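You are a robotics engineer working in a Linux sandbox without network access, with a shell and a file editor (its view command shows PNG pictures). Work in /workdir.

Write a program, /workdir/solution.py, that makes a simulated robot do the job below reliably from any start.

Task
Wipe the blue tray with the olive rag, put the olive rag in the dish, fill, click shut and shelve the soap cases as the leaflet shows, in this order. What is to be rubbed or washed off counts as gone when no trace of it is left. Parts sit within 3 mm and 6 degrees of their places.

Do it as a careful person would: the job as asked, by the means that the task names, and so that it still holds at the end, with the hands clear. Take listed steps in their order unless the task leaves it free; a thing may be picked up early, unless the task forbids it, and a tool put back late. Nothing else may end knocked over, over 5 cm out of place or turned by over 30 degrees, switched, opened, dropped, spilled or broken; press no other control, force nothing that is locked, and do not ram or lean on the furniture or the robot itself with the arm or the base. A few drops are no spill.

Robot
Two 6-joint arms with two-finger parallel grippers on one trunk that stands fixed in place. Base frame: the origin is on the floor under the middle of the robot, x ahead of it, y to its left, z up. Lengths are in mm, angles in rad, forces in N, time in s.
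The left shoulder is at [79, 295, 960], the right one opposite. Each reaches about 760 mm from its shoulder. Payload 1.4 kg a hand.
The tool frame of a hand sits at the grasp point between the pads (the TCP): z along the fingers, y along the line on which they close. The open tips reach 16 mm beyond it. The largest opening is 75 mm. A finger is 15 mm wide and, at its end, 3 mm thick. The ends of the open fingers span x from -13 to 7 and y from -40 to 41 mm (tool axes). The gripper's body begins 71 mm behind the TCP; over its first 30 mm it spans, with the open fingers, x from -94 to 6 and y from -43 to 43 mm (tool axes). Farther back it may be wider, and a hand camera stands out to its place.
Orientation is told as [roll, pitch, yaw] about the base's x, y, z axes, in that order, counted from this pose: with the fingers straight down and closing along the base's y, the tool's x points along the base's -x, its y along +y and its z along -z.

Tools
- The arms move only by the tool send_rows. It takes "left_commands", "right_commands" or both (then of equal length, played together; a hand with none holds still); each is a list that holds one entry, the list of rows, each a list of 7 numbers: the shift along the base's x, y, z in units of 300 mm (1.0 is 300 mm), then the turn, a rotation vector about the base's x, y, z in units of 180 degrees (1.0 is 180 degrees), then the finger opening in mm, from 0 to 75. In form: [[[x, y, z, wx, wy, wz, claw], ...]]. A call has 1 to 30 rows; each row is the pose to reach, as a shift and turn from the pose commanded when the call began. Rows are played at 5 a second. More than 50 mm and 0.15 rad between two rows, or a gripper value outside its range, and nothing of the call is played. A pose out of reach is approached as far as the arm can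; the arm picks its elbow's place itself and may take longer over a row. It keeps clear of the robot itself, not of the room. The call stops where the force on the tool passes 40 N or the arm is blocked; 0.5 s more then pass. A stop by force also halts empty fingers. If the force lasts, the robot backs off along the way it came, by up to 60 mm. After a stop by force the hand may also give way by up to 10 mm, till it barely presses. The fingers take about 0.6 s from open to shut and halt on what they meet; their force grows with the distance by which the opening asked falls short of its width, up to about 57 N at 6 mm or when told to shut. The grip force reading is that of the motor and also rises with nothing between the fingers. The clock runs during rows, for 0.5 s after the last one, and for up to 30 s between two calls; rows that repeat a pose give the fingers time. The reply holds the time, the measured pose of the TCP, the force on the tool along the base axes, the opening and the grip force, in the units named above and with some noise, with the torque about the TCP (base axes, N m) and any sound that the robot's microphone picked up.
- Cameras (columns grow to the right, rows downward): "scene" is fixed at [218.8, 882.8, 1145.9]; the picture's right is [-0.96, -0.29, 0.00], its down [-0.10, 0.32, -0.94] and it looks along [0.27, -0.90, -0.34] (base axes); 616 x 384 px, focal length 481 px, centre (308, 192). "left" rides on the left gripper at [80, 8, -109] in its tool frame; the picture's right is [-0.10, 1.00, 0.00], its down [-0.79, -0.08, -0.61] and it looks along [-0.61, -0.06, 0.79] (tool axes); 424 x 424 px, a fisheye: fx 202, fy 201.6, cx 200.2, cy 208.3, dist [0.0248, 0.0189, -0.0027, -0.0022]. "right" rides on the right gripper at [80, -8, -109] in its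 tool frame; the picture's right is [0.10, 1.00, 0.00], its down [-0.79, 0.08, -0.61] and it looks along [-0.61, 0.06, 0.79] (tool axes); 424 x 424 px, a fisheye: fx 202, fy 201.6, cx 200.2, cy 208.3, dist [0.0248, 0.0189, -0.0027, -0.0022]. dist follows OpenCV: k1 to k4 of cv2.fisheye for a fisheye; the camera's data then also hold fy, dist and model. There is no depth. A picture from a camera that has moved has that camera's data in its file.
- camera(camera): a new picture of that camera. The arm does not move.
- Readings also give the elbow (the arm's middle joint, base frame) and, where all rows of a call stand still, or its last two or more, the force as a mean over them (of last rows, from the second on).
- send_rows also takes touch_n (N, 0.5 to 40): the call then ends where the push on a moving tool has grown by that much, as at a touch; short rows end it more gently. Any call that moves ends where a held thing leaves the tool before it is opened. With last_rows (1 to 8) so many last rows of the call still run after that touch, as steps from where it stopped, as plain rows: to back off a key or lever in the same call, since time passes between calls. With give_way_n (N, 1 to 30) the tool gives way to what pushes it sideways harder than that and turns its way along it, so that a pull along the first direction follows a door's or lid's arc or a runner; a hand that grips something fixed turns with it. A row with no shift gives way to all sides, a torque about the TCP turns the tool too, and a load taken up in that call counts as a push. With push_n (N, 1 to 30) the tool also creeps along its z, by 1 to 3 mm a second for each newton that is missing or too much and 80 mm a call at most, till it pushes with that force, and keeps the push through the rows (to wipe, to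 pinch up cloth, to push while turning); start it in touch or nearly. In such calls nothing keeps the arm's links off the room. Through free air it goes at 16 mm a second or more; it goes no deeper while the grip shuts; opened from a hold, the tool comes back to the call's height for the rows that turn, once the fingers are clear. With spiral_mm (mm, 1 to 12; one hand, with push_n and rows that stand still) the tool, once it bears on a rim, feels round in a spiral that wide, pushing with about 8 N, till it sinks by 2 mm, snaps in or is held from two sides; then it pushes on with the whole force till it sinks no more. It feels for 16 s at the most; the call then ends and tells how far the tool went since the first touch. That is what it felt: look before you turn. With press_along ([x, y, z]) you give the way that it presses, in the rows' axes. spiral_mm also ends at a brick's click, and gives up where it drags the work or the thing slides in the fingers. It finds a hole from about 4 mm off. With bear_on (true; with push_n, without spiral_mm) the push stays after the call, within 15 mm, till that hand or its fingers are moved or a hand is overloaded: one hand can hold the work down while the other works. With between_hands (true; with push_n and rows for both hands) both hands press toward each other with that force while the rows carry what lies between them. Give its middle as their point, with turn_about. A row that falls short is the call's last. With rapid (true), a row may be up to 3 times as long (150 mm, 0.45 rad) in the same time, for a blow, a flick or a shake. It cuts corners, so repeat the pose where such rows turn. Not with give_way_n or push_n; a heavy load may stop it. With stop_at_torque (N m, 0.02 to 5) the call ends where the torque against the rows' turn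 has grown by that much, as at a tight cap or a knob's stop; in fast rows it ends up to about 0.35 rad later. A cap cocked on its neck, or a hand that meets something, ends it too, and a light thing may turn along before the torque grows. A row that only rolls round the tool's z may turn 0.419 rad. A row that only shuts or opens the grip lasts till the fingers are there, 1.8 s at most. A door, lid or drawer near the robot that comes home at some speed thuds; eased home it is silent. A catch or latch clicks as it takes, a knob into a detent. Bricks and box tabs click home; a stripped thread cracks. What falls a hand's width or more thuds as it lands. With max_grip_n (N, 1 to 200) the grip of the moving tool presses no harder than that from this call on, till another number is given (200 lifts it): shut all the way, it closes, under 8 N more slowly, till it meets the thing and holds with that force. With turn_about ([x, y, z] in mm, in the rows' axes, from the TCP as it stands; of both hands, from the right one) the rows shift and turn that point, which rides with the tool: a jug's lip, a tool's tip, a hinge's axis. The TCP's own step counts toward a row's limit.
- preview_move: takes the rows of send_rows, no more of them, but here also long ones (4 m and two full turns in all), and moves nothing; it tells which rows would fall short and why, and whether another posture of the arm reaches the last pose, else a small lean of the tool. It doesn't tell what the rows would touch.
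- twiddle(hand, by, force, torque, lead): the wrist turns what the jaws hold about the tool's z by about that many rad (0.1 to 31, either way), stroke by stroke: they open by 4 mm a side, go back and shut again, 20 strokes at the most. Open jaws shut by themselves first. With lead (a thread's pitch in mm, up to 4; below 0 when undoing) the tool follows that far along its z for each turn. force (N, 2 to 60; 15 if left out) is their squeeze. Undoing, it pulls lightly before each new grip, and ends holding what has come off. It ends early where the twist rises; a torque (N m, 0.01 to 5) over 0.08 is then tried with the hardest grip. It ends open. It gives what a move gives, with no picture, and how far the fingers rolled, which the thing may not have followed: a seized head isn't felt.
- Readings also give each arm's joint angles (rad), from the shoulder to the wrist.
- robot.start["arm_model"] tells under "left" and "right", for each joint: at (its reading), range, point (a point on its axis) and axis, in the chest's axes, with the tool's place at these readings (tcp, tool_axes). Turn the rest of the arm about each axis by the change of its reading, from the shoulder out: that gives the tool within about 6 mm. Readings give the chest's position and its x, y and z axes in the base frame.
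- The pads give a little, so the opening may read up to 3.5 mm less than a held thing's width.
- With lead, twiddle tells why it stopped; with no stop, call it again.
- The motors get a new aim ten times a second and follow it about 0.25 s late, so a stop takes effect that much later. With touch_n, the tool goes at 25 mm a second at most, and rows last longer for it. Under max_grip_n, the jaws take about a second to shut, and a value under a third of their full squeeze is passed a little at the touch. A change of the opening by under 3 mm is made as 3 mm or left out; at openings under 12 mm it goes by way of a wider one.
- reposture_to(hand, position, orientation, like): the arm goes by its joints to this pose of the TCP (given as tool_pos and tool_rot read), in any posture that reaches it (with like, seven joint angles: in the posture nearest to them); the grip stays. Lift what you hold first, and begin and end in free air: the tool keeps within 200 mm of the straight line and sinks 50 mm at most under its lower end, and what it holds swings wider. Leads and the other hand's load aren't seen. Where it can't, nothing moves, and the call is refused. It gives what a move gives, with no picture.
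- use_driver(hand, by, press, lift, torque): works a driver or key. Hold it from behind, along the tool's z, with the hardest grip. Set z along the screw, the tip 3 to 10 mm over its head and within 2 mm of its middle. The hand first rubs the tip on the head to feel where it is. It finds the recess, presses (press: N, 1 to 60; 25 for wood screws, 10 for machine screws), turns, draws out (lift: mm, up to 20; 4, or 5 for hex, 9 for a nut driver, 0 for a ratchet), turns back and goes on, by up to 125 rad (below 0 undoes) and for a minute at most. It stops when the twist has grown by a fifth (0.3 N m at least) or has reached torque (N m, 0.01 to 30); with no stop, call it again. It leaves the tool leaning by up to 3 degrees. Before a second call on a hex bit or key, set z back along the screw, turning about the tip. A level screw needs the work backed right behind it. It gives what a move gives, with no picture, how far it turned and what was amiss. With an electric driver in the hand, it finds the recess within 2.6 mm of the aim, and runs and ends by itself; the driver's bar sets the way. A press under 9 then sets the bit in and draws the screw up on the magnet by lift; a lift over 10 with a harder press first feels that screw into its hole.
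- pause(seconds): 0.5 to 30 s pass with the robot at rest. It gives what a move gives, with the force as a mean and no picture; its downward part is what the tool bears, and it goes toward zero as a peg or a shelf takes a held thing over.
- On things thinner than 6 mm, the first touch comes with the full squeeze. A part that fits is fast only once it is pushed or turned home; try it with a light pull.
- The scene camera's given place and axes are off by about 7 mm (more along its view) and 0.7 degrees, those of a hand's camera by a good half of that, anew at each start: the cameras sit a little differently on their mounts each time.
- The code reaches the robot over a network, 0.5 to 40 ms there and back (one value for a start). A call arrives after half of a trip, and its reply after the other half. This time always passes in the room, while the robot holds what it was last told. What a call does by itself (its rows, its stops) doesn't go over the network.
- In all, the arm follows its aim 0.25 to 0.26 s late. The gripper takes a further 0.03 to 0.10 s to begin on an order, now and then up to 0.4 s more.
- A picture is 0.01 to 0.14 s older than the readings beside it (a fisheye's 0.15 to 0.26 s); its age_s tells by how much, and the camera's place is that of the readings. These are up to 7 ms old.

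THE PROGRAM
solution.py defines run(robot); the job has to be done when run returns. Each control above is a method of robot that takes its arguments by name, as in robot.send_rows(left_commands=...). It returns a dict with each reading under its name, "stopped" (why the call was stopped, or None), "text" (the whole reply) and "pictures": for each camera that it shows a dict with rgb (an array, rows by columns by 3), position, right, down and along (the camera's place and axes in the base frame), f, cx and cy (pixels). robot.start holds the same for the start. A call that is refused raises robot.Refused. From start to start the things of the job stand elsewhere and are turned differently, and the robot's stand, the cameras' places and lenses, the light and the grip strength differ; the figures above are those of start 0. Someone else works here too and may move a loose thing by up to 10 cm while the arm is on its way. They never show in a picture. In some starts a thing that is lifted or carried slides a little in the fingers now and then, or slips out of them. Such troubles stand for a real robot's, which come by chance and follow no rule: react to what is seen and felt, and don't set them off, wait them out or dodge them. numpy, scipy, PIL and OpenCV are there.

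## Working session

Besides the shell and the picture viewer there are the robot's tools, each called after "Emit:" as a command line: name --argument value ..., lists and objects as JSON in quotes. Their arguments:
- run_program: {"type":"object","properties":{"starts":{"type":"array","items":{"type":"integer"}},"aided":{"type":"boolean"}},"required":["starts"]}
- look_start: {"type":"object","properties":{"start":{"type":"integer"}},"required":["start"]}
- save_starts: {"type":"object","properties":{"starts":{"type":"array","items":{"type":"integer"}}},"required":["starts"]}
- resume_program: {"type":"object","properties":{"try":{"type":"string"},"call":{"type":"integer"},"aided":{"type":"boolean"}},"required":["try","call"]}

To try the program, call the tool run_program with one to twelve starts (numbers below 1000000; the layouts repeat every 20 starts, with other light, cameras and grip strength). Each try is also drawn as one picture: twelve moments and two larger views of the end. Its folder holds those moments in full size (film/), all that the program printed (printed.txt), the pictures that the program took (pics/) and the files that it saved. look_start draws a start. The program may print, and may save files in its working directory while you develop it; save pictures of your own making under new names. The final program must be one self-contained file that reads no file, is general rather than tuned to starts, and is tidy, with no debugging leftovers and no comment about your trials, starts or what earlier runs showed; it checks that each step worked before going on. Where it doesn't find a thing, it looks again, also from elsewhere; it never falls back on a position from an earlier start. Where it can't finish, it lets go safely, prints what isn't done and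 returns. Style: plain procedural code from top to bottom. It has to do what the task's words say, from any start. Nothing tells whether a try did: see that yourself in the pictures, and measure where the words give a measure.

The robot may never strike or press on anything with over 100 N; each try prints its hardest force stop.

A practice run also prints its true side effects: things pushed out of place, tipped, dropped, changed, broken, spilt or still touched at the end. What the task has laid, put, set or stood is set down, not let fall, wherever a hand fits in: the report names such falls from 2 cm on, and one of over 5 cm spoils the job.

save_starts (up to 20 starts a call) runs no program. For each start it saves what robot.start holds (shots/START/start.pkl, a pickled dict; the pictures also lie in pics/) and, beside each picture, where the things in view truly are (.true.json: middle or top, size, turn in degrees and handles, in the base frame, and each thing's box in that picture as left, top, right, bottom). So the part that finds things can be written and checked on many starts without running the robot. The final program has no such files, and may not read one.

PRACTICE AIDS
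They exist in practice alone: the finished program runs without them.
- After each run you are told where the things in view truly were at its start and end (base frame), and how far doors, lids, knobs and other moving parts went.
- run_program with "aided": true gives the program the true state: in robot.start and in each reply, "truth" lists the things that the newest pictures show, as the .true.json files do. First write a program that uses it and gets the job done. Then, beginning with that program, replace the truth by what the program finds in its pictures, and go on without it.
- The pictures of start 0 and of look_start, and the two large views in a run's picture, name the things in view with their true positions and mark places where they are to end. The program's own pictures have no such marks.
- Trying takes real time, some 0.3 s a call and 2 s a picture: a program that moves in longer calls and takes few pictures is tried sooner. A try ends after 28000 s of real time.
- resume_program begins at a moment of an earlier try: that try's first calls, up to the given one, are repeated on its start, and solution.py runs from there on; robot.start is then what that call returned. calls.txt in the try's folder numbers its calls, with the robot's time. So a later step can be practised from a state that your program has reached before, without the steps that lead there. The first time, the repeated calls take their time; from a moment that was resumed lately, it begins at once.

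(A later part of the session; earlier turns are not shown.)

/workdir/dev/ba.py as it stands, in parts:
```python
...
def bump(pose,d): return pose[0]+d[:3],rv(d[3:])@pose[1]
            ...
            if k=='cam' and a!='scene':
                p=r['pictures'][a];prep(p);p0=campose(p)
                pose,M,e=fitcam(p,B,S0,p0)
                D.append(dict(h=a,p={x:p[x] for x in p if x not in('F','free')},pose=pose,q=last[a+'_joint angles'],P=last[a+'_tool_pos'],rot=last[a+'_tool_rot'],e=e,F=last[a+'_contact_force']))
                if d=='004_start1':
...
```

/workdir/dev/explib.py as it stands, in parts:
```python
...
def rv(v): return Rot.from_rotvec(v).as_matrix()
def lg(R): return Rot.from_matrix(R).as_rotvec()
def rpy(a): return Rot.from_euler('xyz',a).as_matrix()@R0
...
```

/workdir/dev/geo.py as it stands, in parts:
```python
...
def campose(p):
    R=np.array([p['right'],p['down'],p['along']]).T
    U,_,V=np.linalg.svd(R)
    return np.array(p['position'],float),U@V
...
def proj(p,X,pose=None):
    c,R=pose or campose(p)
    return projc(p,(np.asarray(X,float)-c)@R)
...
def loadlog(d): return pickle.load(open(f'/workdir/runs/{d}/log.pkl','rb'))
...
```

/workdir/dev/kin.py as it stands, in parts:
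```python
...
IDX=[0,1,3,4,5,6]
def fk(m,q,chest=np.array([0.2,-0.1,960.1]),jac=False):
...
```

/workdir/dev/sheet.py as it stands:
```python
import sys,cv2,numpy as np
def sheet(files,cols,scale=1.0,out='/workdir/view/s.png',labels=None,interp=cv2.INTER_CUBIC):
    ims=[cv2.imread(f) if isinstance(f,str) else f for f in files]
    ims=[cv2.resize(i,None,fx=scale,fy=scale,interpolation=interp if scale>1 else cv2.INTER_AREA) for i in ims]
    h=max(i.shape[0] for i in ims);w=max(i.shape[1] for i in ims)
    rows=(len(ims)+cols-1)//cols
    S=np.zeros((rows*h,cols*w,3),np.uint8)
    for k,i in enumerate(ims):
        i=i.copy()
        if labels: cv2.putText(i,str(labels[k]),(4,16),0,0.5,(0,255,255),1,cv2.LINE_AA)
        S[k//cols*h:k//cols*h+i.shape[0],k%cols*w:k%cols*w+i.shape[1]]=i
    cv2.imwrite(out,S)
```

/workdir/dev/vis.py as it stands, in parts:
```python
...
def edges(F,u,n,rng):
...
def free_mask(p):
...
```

View /workdir/view/a.png

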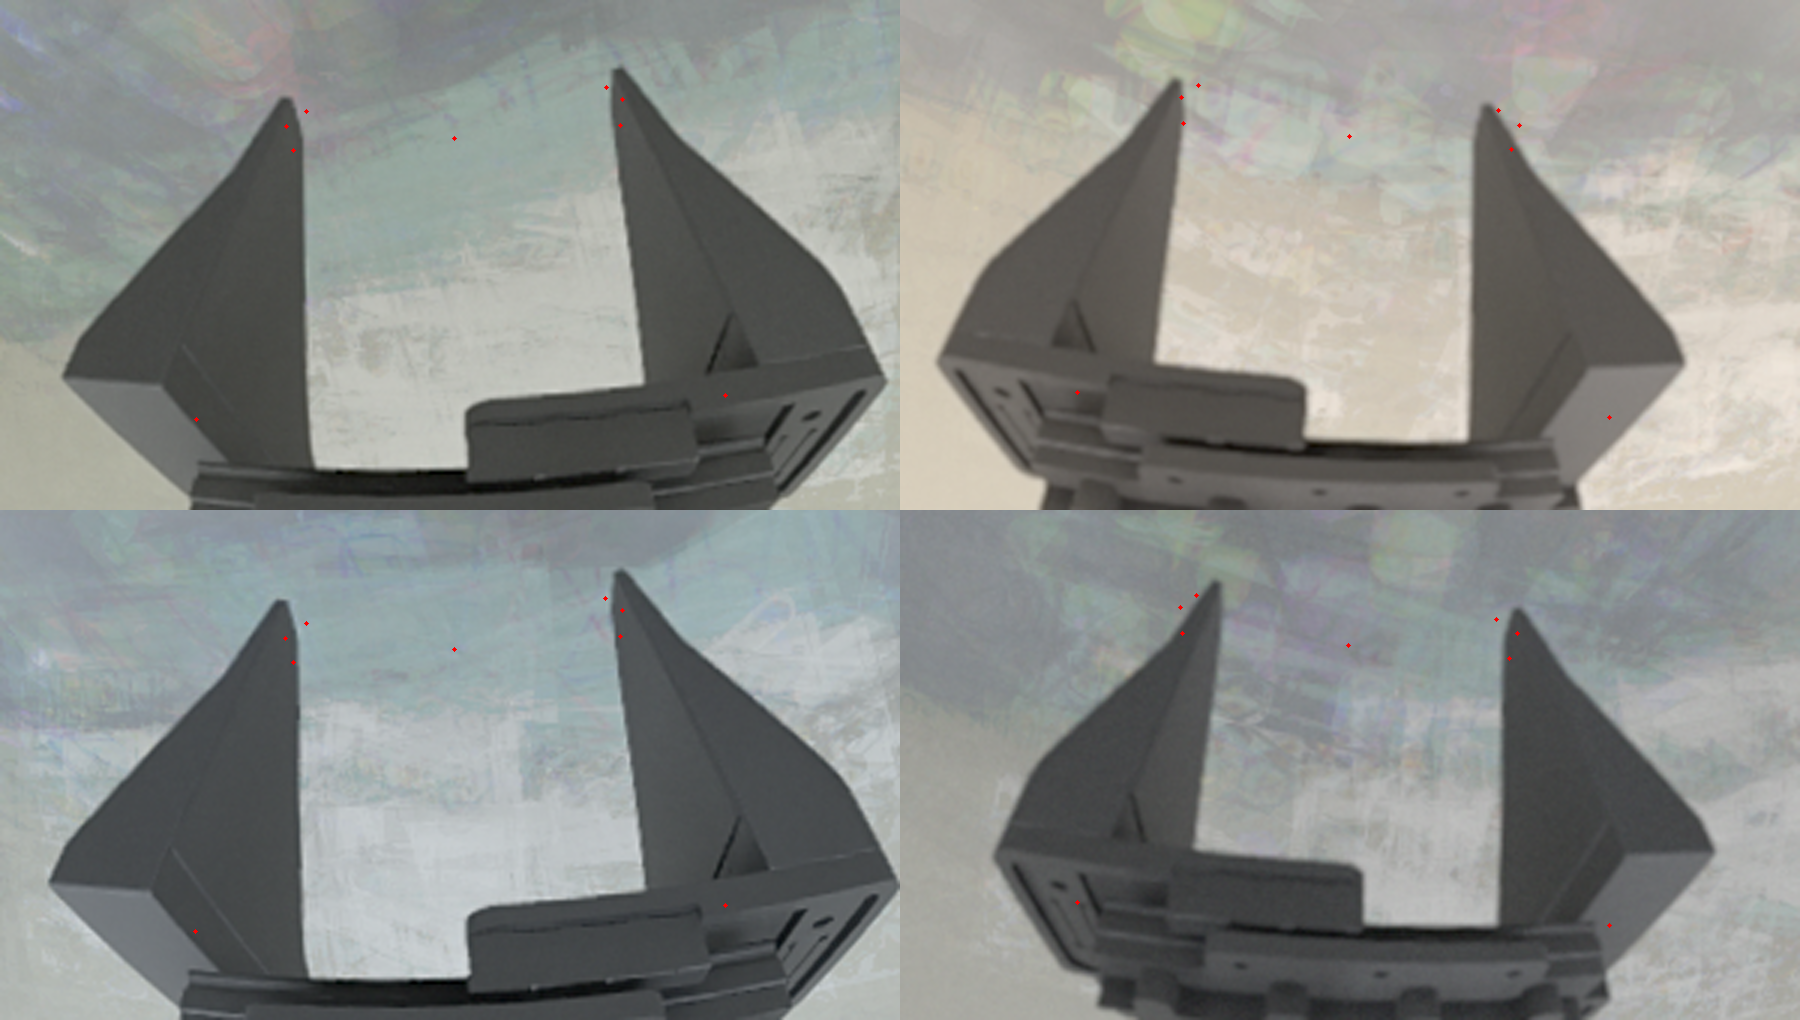

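```bash
cd /workdir/dev; cat > fing.py <<'E'
from ba import *
from scipy.optimize import least_squares
def unproj(p,uv):
    x=(uv-[p['cx'],p['cy']])/[p['f'],p['fy']];d=np.linalg.norm(x,axis=-1);th=d.copy();k=p['dist']
    for _ in range(8):t2=th*th;th=d/(1+t2*(k[0]+t2*(k[1]+t2*(k[2]+t2*k[3]))))
    return np.concatenate([x/d[...,None]*np.sin(th)[...,None],np.cos(th)[...,None]],-1)
pics=[]
for i in range(20):
    s=pickle.load(open(f'../shots/{i}/start.pkl','rb'))
    for h,sg in(('left',1),('right',-1)):
        p=s['pictures'][h];R=rpy(s[h+'_tool_rot']);c,Rc=campose(p)
        pics.append(dict(p=p,sg=sg,pose=(R.T@(c-s[h+'_tool_pos']),R.T@Rc),d=np.zeros(6),F=-p['rgb'].astype(np.float32).max(2)))
print(np.mean([x['pose'][0] for x in pics[::2]],0),np.std([x['pose'][0] for x in pics[::2]],0),np.mean([x['pose'][0] for x in pics[1::2]],0))
px=[((68,368),0),((150,265),0),((232,178),0),((281,100),0),((291,98),1),((301,135),1),((304,250),1),((308,400),1),
    ((640,350),1),((625,210),1),((612,100),1),((614,69),1),((623,68),0),((680,145),0),((750,205),0),((825,262),0),((862,335),0)]
x=pics[2];V=[]
for k,(u,t) in enumerate(px):
    d=x['pose'][1]@unproj(x['p'],(np.array(u)+.5)/3-.5+[50,160]);c=x['pose'][0]
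    if k in(4,11):t=0
    V.append(c+d*((7-c[0])/d[0] if t==0 else ((-37.5 if k<8 else 37.5)-c[1])/d[1]))
V=np.array(V);print(V);V0=V.copy()
segs=[(i,i+1) for i in range(len(V)-1) if i!=7]
def samples(V):
    a=[];b=[];t=[]
    for i,j in segs:
        n=max(2,int(np.linalg.norm(V[i]-V[j])/2.5));a+=[i]*n;b+=[j]*n;t+=list((np.arange(n)+.5)/n)
    return np.array(a),np.array(b),np.array(t)[:,None]
def pr(x,X,d=None):
    return proj(x['p'],X*[1,x['sg'],1],bump(x['pose'],x['d'] if d is None else d))
SG=np.array([2.2]*3+[.005]*3)
for it,rng in enumerate((10,8,5,3,2,2,2,2)):
    a,b,t=samples(V);nv=V.size;N=nv+6*len(pics);H=np.zeros((N,N));g=np.zeros(N);rs=[]
    for k,x in enumerate(pics):
        X=V[a]*(1-t)+V[b]*t;u=pr(x,X);d=pr(x,X+.01*(V[b]-V[a]))-u;n=np.c_[d[:,1],-d[:,0]]*x['sg'];n/=np.linalg.norm(n,axis=1)[:,None]
        e,s=edges(x['F'],u,n,rng);r=-e;w=(s>5)/(1+(r/(.25*rng))**2)/(.15*rng)**2/3;rs.append(r[s>5])
        J=np.zeros((len(a),N))
        for j,dd in enumerate(np.diag([.1]*3+[1e-3]*3)):J[:,nv+6*k+j]=np.sum((pr(x,X,x['d']+dd)-u)*n,1)/dd.sum()
        if it>1:
          for j,dd in enumerate(np.eye(3)*.1):
            q=np.sum((pr(x,X+dd)-u)*n,1)/.1;J[np.arange(len(a)),3*a+j]+=q*(1-t[:,0]);J[np.arange(len(a)),3*b+j]+=q*t[:,0]
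        H+=J.T@(J*w[:,None]);g+=J.T@(w*r);c=nv+6*k+np.arange(6);H[c,c]+=1/SG**2;g[c]+=x['d']/SG**2
    c=np.arange(nv);H[c,c]+=1/9;g[c]+=(V-V0).ravel()/9
    dx=-np.linalg.solve(H,g);V=V+dx[:nv].reshape(-1,3)
    for k,x in enumerate(pics):x['d']=x['d']+dx[nv+6*k:nv+6*k+6]
    print(rng,np.median(abs(np.concatenate(rs))))
print(V.round(1).tolist());D=np.array([x['d'] for x in pics])*[1,1,1,57.3,57.3,57.3];print(D[::2].mean(0),D[1::2].mean(0),D.std(0));print(D[[2,3,4,5,10,11,16,17,26,27]])
pickle.dump(V,open('fing.pkl','wb'))
E
python3 fing.py
```

```text
[  81.27    7.52 -108.16] [0.18 0.2  0.14] [  80.75   -7.54 -108.32]
[[  7.   -64.02 -64.14]
 [  7.   -55.96 -40.71]
 [  7.   -45.66 -16.79]
 [  7.   -41.38  11.79]
 [  7.   -38.9   12.25]
 [ -1.22 -37.5    8.  ]
 [-19.6  -37.5  -13.02]
 [-40.02 -37.5  -41.86]
 [-32.8   37.5  -37.83]
 [-15.21  37.5  -11.53]
 [  1.45  37.5    8.47]
 [  7.    38.76  13.29]
 [  7.    41.01  13.48]
 [  7.    45.74 -17.04]
 [  7.    53.76 -35.61]
 [  7.    62.22 -50.79]
 [  7.    62.14 -65.84]]
10 3.232316106557846
8 0.9719175528734922
5 0.601858627051115
3 0.15547089278697968
2 0.10423009097576141
2 0.08968682214617729
2 0.0853504091501236
2 0.08238808065652847
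[[8.2, -61.3, -65.6], [10.5, -58.6, -55.8], [10.1, -42.3, -15.6], [9.4, -38.1, 11.0], [8.5, -35.9, 12.4], [-0.4, -34.9, 9.6], [-16.6, -35.4, -8.1], [-43.2, -37.1, -39.1], [-37.7, 38.0, -33.8], [-13.6, 36.6, -4.4], [0.5, 36.2, 8.7], [8.4, 37.1, 12.3], [10.0, 39.1, 10.3], [10.5, 43.5, -16.3], [9.9, 52.4, -36.6], [10.5, 58.3, -52.3], [9.7, 59.1, -66.2]]
[-0.92  0.63  1.03 -0.12 -0.03 -0.02] [ 0.25  0.61 -0.98 -0.12  0.01 -0.02] [3.35 2.47 3.82 0.24 0.2  0.15]
[[-2.52  0.53  5.7  -0.13 -0.04  0.24]
 [ 5.02  3.05 -1.08 -0.23  0.13 -0.12]
 [ 1.19  1.07  1.26 -0.2  -0.36  0.02]
 [-2.6   1.12  2.93 -0.04 -0.13 -0.05]
 [-5.59 -0.39  6.35 -0.23  0.2  -0.01]
 [ 5.16 -4.88 -5.67  0.38  0.08 -0.09]
 [ 3.07 -0.45 -6.13  0.41 -0.22  0.03]
 [-0.46  3.73  0.24 -0.41 -0.23  0.16]
 [ 3.26 -1.91 -3.54 -0.52 -0.37  0.12]
 [-3.77  2.12 -3.22 -0.26 -0.3  -0.19]]
```

```bash
cd /workdir/dev; python3 - <<'E'
s=open('fing.py').read()
s=s.replace("SG=np.array([2.2]*3+[.005]*3)","SG=np.array([3.4]*3+[.006]*3)\nV0[4,2]=V0[11,2]=16;V0[4,1]=-37.9;V0[11,1]=37.9;PW=np.full(V.shape,1/25.);PW[[5,6,7,8,9,10],1]=50;PW[[4,11],2]=4;PW=PW.ravel()")
s=s.replace("H[c,c]+=1/9;g[c]+=(V-V0).ravel()/9","H[c,c]+=PW;g[c]+=(V-V0).ravel()*PW").replace("(10,8,5,3,2,2,2,2)","(10,8,5,3,2,2,2,2,2,2,2,2,2,2)")
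open('fing.py','w').write(s)
E
python3 fing.py | tail -14
```

```text
2 0.0786103755235672
2 0.07874861359596252
[[9.9, -59.8, -64.8], [10.8, -59.1, -56.3], [9.3, -43.5, -14.3], [8.2, -39.4, 13.5], [6.4, -37.7, 15.9], [-3.9, -37.5, 15.3], [-18.6, -37.4, -2.2], [-43.5, -37.5, -39.4], [-37.8, 37.6, -34.2], [-16.7, 37.5, 0.4], [-3.6, 37.4, 15.1], [6.4, 37.7, 15.9], [9.1, 39.2, 12.0], [9.6, 43.6, -15.0], [10.2, 52.8, -38.5], [10.9, 57.8, -52.7], [9.5, 59.0, -66.3]]
[-0.66  0.23  0.89 -0.14 -0.03 -0.02] [ 0.5   0.94 -1.2  -0.15  0.03 -0.04] [3.35 2.54 4.   0.27 0.21 0.17]
[[-2.31  0.29  5.74 -0.12 -0.05  0.3 ]
 [ 5.27  3.47 -1.45 -0.29  0.21 -0.09]
 [ 1.48  0.66  1.12 -0.24 -0.37  0.04]
 [-2.31  1.6   2.95 -0.04 -0.18 -0.03]
 [-5.33 -0.83  6.52 -0.24  0.13 -0.02]
 [ 5.43 -4.41 -6.3   0.5   0.17 -0.11]
 [ 3.32 -0.72 -6.6   0.45 -0.15  0.06]
 [-0.2   4.21  0.14 -0.49 -0.23  0.22]
 [ 3.61 -2.56 -3.91 -0.53 -0.35  0.03]
 [-3.46  2.33 -3.32 -0.33 -0.36 -0.25]]
```

```bash
cd /workdir/dev; python3 - <<'E'
from geo import *
np.set_printoptions(precision=1,suppress=True,linewidth=170)
for d in ['004_start1','004_start13']:
    L=loadlog(d);m=L[0][2]['arm_model'];prev={};rows=[]
    for k,a,r in L:
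        if k=='move':
            h,P,R,g=a;q=np.array(r[h+'_joint angles']);p,rr,J,_,_=fk(m[h],q,jac=True)
            lag=1000*np.linalg.solve(J,np.r_[P-r[h+'_tool_pos'],lg(R@rpy(r[h+'_tool_rot']).T)])
            rows.append((h,1000*(q-prev.get(h,q))[IDX],lag));prev[h]=q
    print(d)
    if d=='004_start1':
        for h,dq,lag in rows[-31:]:print(dq,lag)
    for h in('left','right'):
        X=[x for x in rows[:-31] if x[0]==h][1:];dq=np.array([x[1] for x in X]);lag=np.array([x[2] for x in X])
        for j in range(6):print(h,j,'up',np.percentile(lag[dq[:,j]>0,j],[0,50,100]),'down',np.percentile(lag[dq[:,j]<0,j],[0,50,100]))
E
```

```text
004_start1
[ 0.  0.  0. -5.  0.  0.] [ 4.9 12.1 -1.6 -7.2  6.9  3. ]
[ 0.  4.  0. -4.  0.  0.] [  4.5  11.    2.4 -11.    7.4   4.6]
[  0.   3.   1. -12.   0.   0.] [ 3.7  9.9  6.1 -6.4  7.1  2.1]
[ 1.  6.  0. -5.  0.  2.] [ 2.6  7.4 11.3 -8.9  8.3  2.9]
[ 0.  1.  6. -7.  0.  0.] [ 2.7  7.1 11.4 -8.7  7.9  1.1]
[ 0.  0. -2.  0.  0.  0.] [ 2.6  5.9  6.  -1.2  7.6  1. ]
[0. 0. 0. 5. 0. 0.] [ 2.3  2.7  2.9 -0.2  7.3  2.5]
[0. 0. 0. 5. 0. 0.] [ 2.3  1.4 -2.3  1.2  7.6  2.3]
[ 0. -1.  0.  5.  0.  0.] [ 2.2 -1.1 -8.2  4.3  6.8  1.9]
[ 0.  1. -5.  6.  0.  0.] [ 2.4 -3.8 -6.7  6.   8.8  2.2]
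[ 0. -1. -7. 10.  0.  0.] [ 2.  -5.7 -4.7  3.5  7.3  1.7]
[ 2.  0. -7. 11.  0.  2.] [ 1.1 -7.  -2.8  0.9  7.7  0.7]
[-2.  0.  0.  3.  0.  0.] [  2.2 -10.2  -6.9   2.9   7.2   1.6]
[ 0.  0. -4.  7.  0. -2.] [  2.9 -11.1  -9.8   3.9   8.    2.2]
[ 0.  0. -7.  9.  0.  2.] [  2.3 -11.6 -10.8   5.3   7.9   1.7]
[ 2.  0. -5.  5.  0.  0.] [  2.3 -15.   -7.8   3.8   8.5   1.5]
[-2. -4. -4.  7.  0.  0.] [  1.8 -13.8 -12.1   6.5   7.4   1. ]
[ 0. -3. -5.  9.  0.  0.] [  2.  -11.1 -12.3   6.3   7.9   1.4]
[ 2. -2. -7. 10.  0.  0.] [  1.7 -12.2  -8.2  -0.8   7.9   0.9]
[0. 0. 0. 0. 0. 0.] [  1.6 -10.8  -2.2  -8.3   7.9   0.7]
[ 0.  0.  0. -8.  0.  0.] [ 1.8 -7.6  1.3 -5.5  8.6  1.3]
[-2.  0.  0. -2.  0.  0.] [ 1.4 -5.6  5.5 -8.8  7.4 -0.9]
[  2.   0.   5. -11.   0.   0.] [ 1.1 -3.5  6.1 -7.7  6.4 -1.1]
[-2.  0.  2. -5.  0.  0.] [ 2.3 -2.6 10.6 -9.6  7.7  0.2]
[ 0.  2.  7. -7.  0.  0.] [  2.8  -1.9  11.2 -11.    7.8   0.7]
[ 2. -2.  7. -9.  0.  0.] [ 1.   1.5  7.5 -8.8  7.  -1. ]
[ 0.  0.  2. -7.  0.  0.] [ 0.5  3.5 11.2 -9.1  7.6 -1.3]
[ 0.  0.  9. -7.  0.  0.] [ 1.3  5.5  7.9 -9.7  8.2 -0.5]
[-2.  2.  3. -8.  0.  0.] [ 2.4  7.   9.8 -8.7  9.3  0.7]
[ 2.  1.  5. -7.  0.  0.] [ 1.   7.9  6.9 -7.3  7.1 -0.7]
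[ 0.  4.  0. -6.  0.  0.] [  1.7   6.2  13.5 -10.6   8.9   0. ]
left 0 up [-1.3  2.4  3.6] down [-10.3  -0.9   3.8]
left 1 up [ 7.1 14.  21.4] down [-19.  -11.4  -4.7]
left 2 up [-5.8  5.  15.8] down [-23.1  -8.5   7.9]
left 3 up [-1.6  3.1  9.4] down [-13.5  -4.3   8.9]
left 4 up [2.8 7.8 8.4] down [-7.7 -3.4 -0.7]
left 5 up [ 0.5  7.9 11.7] down [-12.3  -3.7   0.6]
right 0 up [-2.9 -0.7  5.3] down [-6.8 -1.9  3.5]
right 1 up [-17.1   9.4  22. ] down [-18.4  -9.   21.1]
right 2 up [-19.1   3.5  17.7] down [-21.5  -7.4  30.6]
right 3 up [-14.6  -1.2  10.4] down [-18.3  -6.2   5.4]
right 4 up [2.2 6.5 9.9] down [-11.2  -6.1  -2.4]
right 5 up [-2.4  1.5  6.8] down [-7.8 -4.3  0.2]
004_start13
left 0 up [-0.5  3.9  5.4] down [-6.1  1.2  6.8]
left 1 up [-1.8 16.2 48.5] down [-21.2  -9.9   1.6]
left 2 up [-13.3   1.8  11.2] down [-88.5 -19.3   0.7]
left 3 up [ 2.4  8.7 51.7] down [-11.6  -2.2   3.8]
left 4 up [3.1 4.4 7.8] down [-10.6  -5.1  -1.8]
left 5 up [-2.9  4.5 16.6] down [-11.   -1.5   1.1]
right 0 up [-3.   2.3  6.7] down [-6.7 -0.1  2.4]
right 1 up [-8.5 12.6 22.7] down [-24.   -5.5  25.4]
right 2 up [-29.7  -1.6  21. ] down [-17.8  -7.8  37.3]
right 3 up [-19.1   5.3  14.6] down [-13.    2.8  17.2]
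right 4 up [-1.5  7.2 11.7] down [-7.2 -5.8  2. ]
right 5 up [ 0.4  6.6 13.6] down [-9.5 -4.7  2.6]
```

```bash
cd /workdir/dev; python3 - <<'E'
from geo import *
for d in ['004_start1','004_start13','004_start8']:
    L=loadlog(d);m=L[0][2]['arm_model'];rows={'left':[],'right':[]}
    for k,a,r in L:
        if k=='move':
            h,P,R,g=a;q=np.array(r[h+'_joint angles']);p,rr,J,_,_=fk(m[h],q,jac=True)
            lag=np.linalg.solve(J,np.r_[P-r[h+'_tool_pos'],lg(R@rpy(r[h+'_tool_rot']).T)])
            tau=J.T@np.r_[np.array(r[h+'_contact_force'])/1000,r[h+'_torque']]
            if q[3]>0.7:rows[h].append((lag,tau))
    for h in rows:
        X=np.array(rows[h]);o=[]
        for j in range(6):
            c=np.polyfit(X[:,0,j],X[:,1,j],1);o.append((round(c[0]),round(c[1],2),round(np.std(X[:,1,j]-np.polyval(c,X[:,0,j])),2)))
        print(d,h,[tuple(map(float,x)) for x in o])
E
python3 - <<'E'
import sys;sys.path.insert(0,'/workdir/dev')
from ba import *
A,S=pickle.load(open('/workdir/dev/ba1.pkl','rb'))
def samp(x,P):
    u=np.round(proj(x['p'],np.array(P,float),x['pose'])).astype(int)
    if (u<5).any() or (u>418).any() or x['fm'][u[1],u[0]]<6:return None
    return x['p']['rgb'][u[1]-1:u[1]+2,u[0]-1:u[0]+2].mean((0,1))
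for n,d in A.items():
    T=loadlog(n)[0][2]['truth']
    for h in('left','right'):
        C={};tb=[]
        for x in d['D']:
            if x['h']!=h:continue
            x['fm']=free_mask(x['p']);t=np.median(x['p']['rgb'][40:170,100:300].reshape(-1,3),0);tb.append(t)
            for q in T:
                c=q.get('centre',q.get('top'))
                if np.linalg.norm(x['pose'][0]-c)>330 or q['name'] in('enamel dish','leaflet'):continue
                off=rv([0,0,np.radians(q.get('yaw',0))])@[0,36 if 'lid' in q['name'] else 0,0]
                v=samp(x,np.array([c[0],c[1],q.get('foot_top_z',[0,745])[1] if 'tray' not in q['name'] else 742])+off)
                if v is not None:C.setdefault(q['name'][:8],[]).append(v)
        t=np.median(tb,0);print(n[4:],h,t,np.std(tb,0)[0].round(),{k:np.round(np.median(v,0)/t*100).astype(int).tolist() for k,v in C.items()})
E
```

```text
004_start1 left [(-23.0, -0.05, 0.19), (4.0, 0.01, 0.24), (-46.0, -0.13, 0.61), (1.0, -0.02, 0.62), (3.0, 0.0, 0.07), (-4.0, 0.0, 0.04)]
004_start1 right [(-21.0, -0.02, 0.25), (-3.0, 0.06, 0.32), (-16.0, 0.16, 0.48), (-3.0, 0.12, 0.38), (2.0, 0.0, 0.1), (-6.0, -0.02, 0.04)]
004_start13 left [(-27.0, 0.04, 0.23), (19.0, 0.07, 0.31), (-34.0, -0.05, 0.62), (46.0, -0.06, 0.5), (4.0, -0.01, 0.1), (0.0, 0.0, 0.05)]
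004_start13 right [(-15.0, 0.01, 0.17), (-4.0, 0.06, 0.31), (-25.0, 0.04, 0.48), (8.0, 0.07, 0.39), (-4.0, 0.0, 0.07), (-3.0, -0.01, 0.04)]
004_start8 left [(-12.0, -0.07, 0.26), (19.0, 0.03, 0.29), (-54.0, 0.06, 0.39), (38.0, 0.15, 0.39), (-4.0, 0.02, 0.11), (-2.0, -0.0, 0.05)]
004_start8 right [(-12.0, 0.02, 0.18), (-3.0, 0.07, 0.35), (-36.0, 0.11, 0.49), (40.0, 0.11, 0.36), (1.0, -0.01, 0.08), (-5.0, -0.01, 0.04)]
start1 left [82. 87. 85.] 9.0 {'blue tra': [84, 119, 179], 'pink tra': [186, 97, 127], 'patterne': [209, 211, 216], 'green tr': [55, 125, 83], 'olive ra': [75, 73, 43]}
start1 right [115. 113. 110.] 9.0 {'blue tra': [75, 104, 159], 'patterne': [187, 189, 189], 'white gu': [209, 199, 184], 'yellow g': [186, 157, 72], 'purple g': [141, 111, 158], 'pink tra': [170, 88, 113], 'green tr': [55, 111, 76]}
start2 left [87. 90. 88.] 10.0 {'blue tra': [69, 98, 150], 'pink tra': [196, 101, 133], 'patterne': [192, 191, 194], 'olive ra': [78, 71, 44], 'green tr': [58, 121, 83]}
start2 right [87. 93. 95.] 8.0 {'blue tra': [78, 108, 169], 'pink tra': [173, 89, 115], 'patterne': [188, 189, 190], 'white gu': [197, 187, 175], 'yellow g': [186, 157, 72], 'purple g': [148, 118, 169]}
start5 left [78. 90. 97.] 9.0 {'blue tra': [65, 96, 159], 'pink tra': [187, 94, 120], 'patterne': [225, 216, 214], 'olive ra': [74, 68, 41], 'green tr': [61, 125, 84]}
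start5 right [84. 89. 92.] 9.0 {'blue tra': [78, 104, 161], 'pink tra': [163, 81, 109], 'green tr': [58, 129, 89], 'patterne': [193, 195, 196], 'white gu': [217, 206, 194], 'yellow g': [203, 172, 82], 'purple g': [113, 89, 129]}
start8 left [94. 92. 91.] 7.0 {'blue tra': [80, 117, 179], 'pink tra': [174, 91, 118], 'green tr': [60, 131, 87], 'patterne': [201, 210, 210], 'olive ra': [66, 65, 38]}
start8 right [103. 107. 106.] 9.0 {'blue tra': [76, 109, 172], 'pink tra': [174, 90, 119], 'patterne': [195, 195, 198], 'white gu': [209, 197, 187], 'yellow g': [194, 163, 81], 'purple g': [130, 101, 148]}
start13 left [98. 99. 95.] 12.0 {'blue tra': [83, 115, 175], 'pink tra': [180, 93, 121], 'olive ra': [72, 70, 41], 'green tr': [57, 116, 80], 'patterne': [203, 205, 208]}
start13 right [91. 95. 95.] 8.0 {'blue tra': [79, 109, 163], 'patterne': [191, 192, 189], 'white gu': [213, 202, 183], 'yellow g': [183, 155, 69], 'purple g': [141, 111, 154], 'pink tra': [166, 86, 107], 'green tr': [61, 133, 86]}
```

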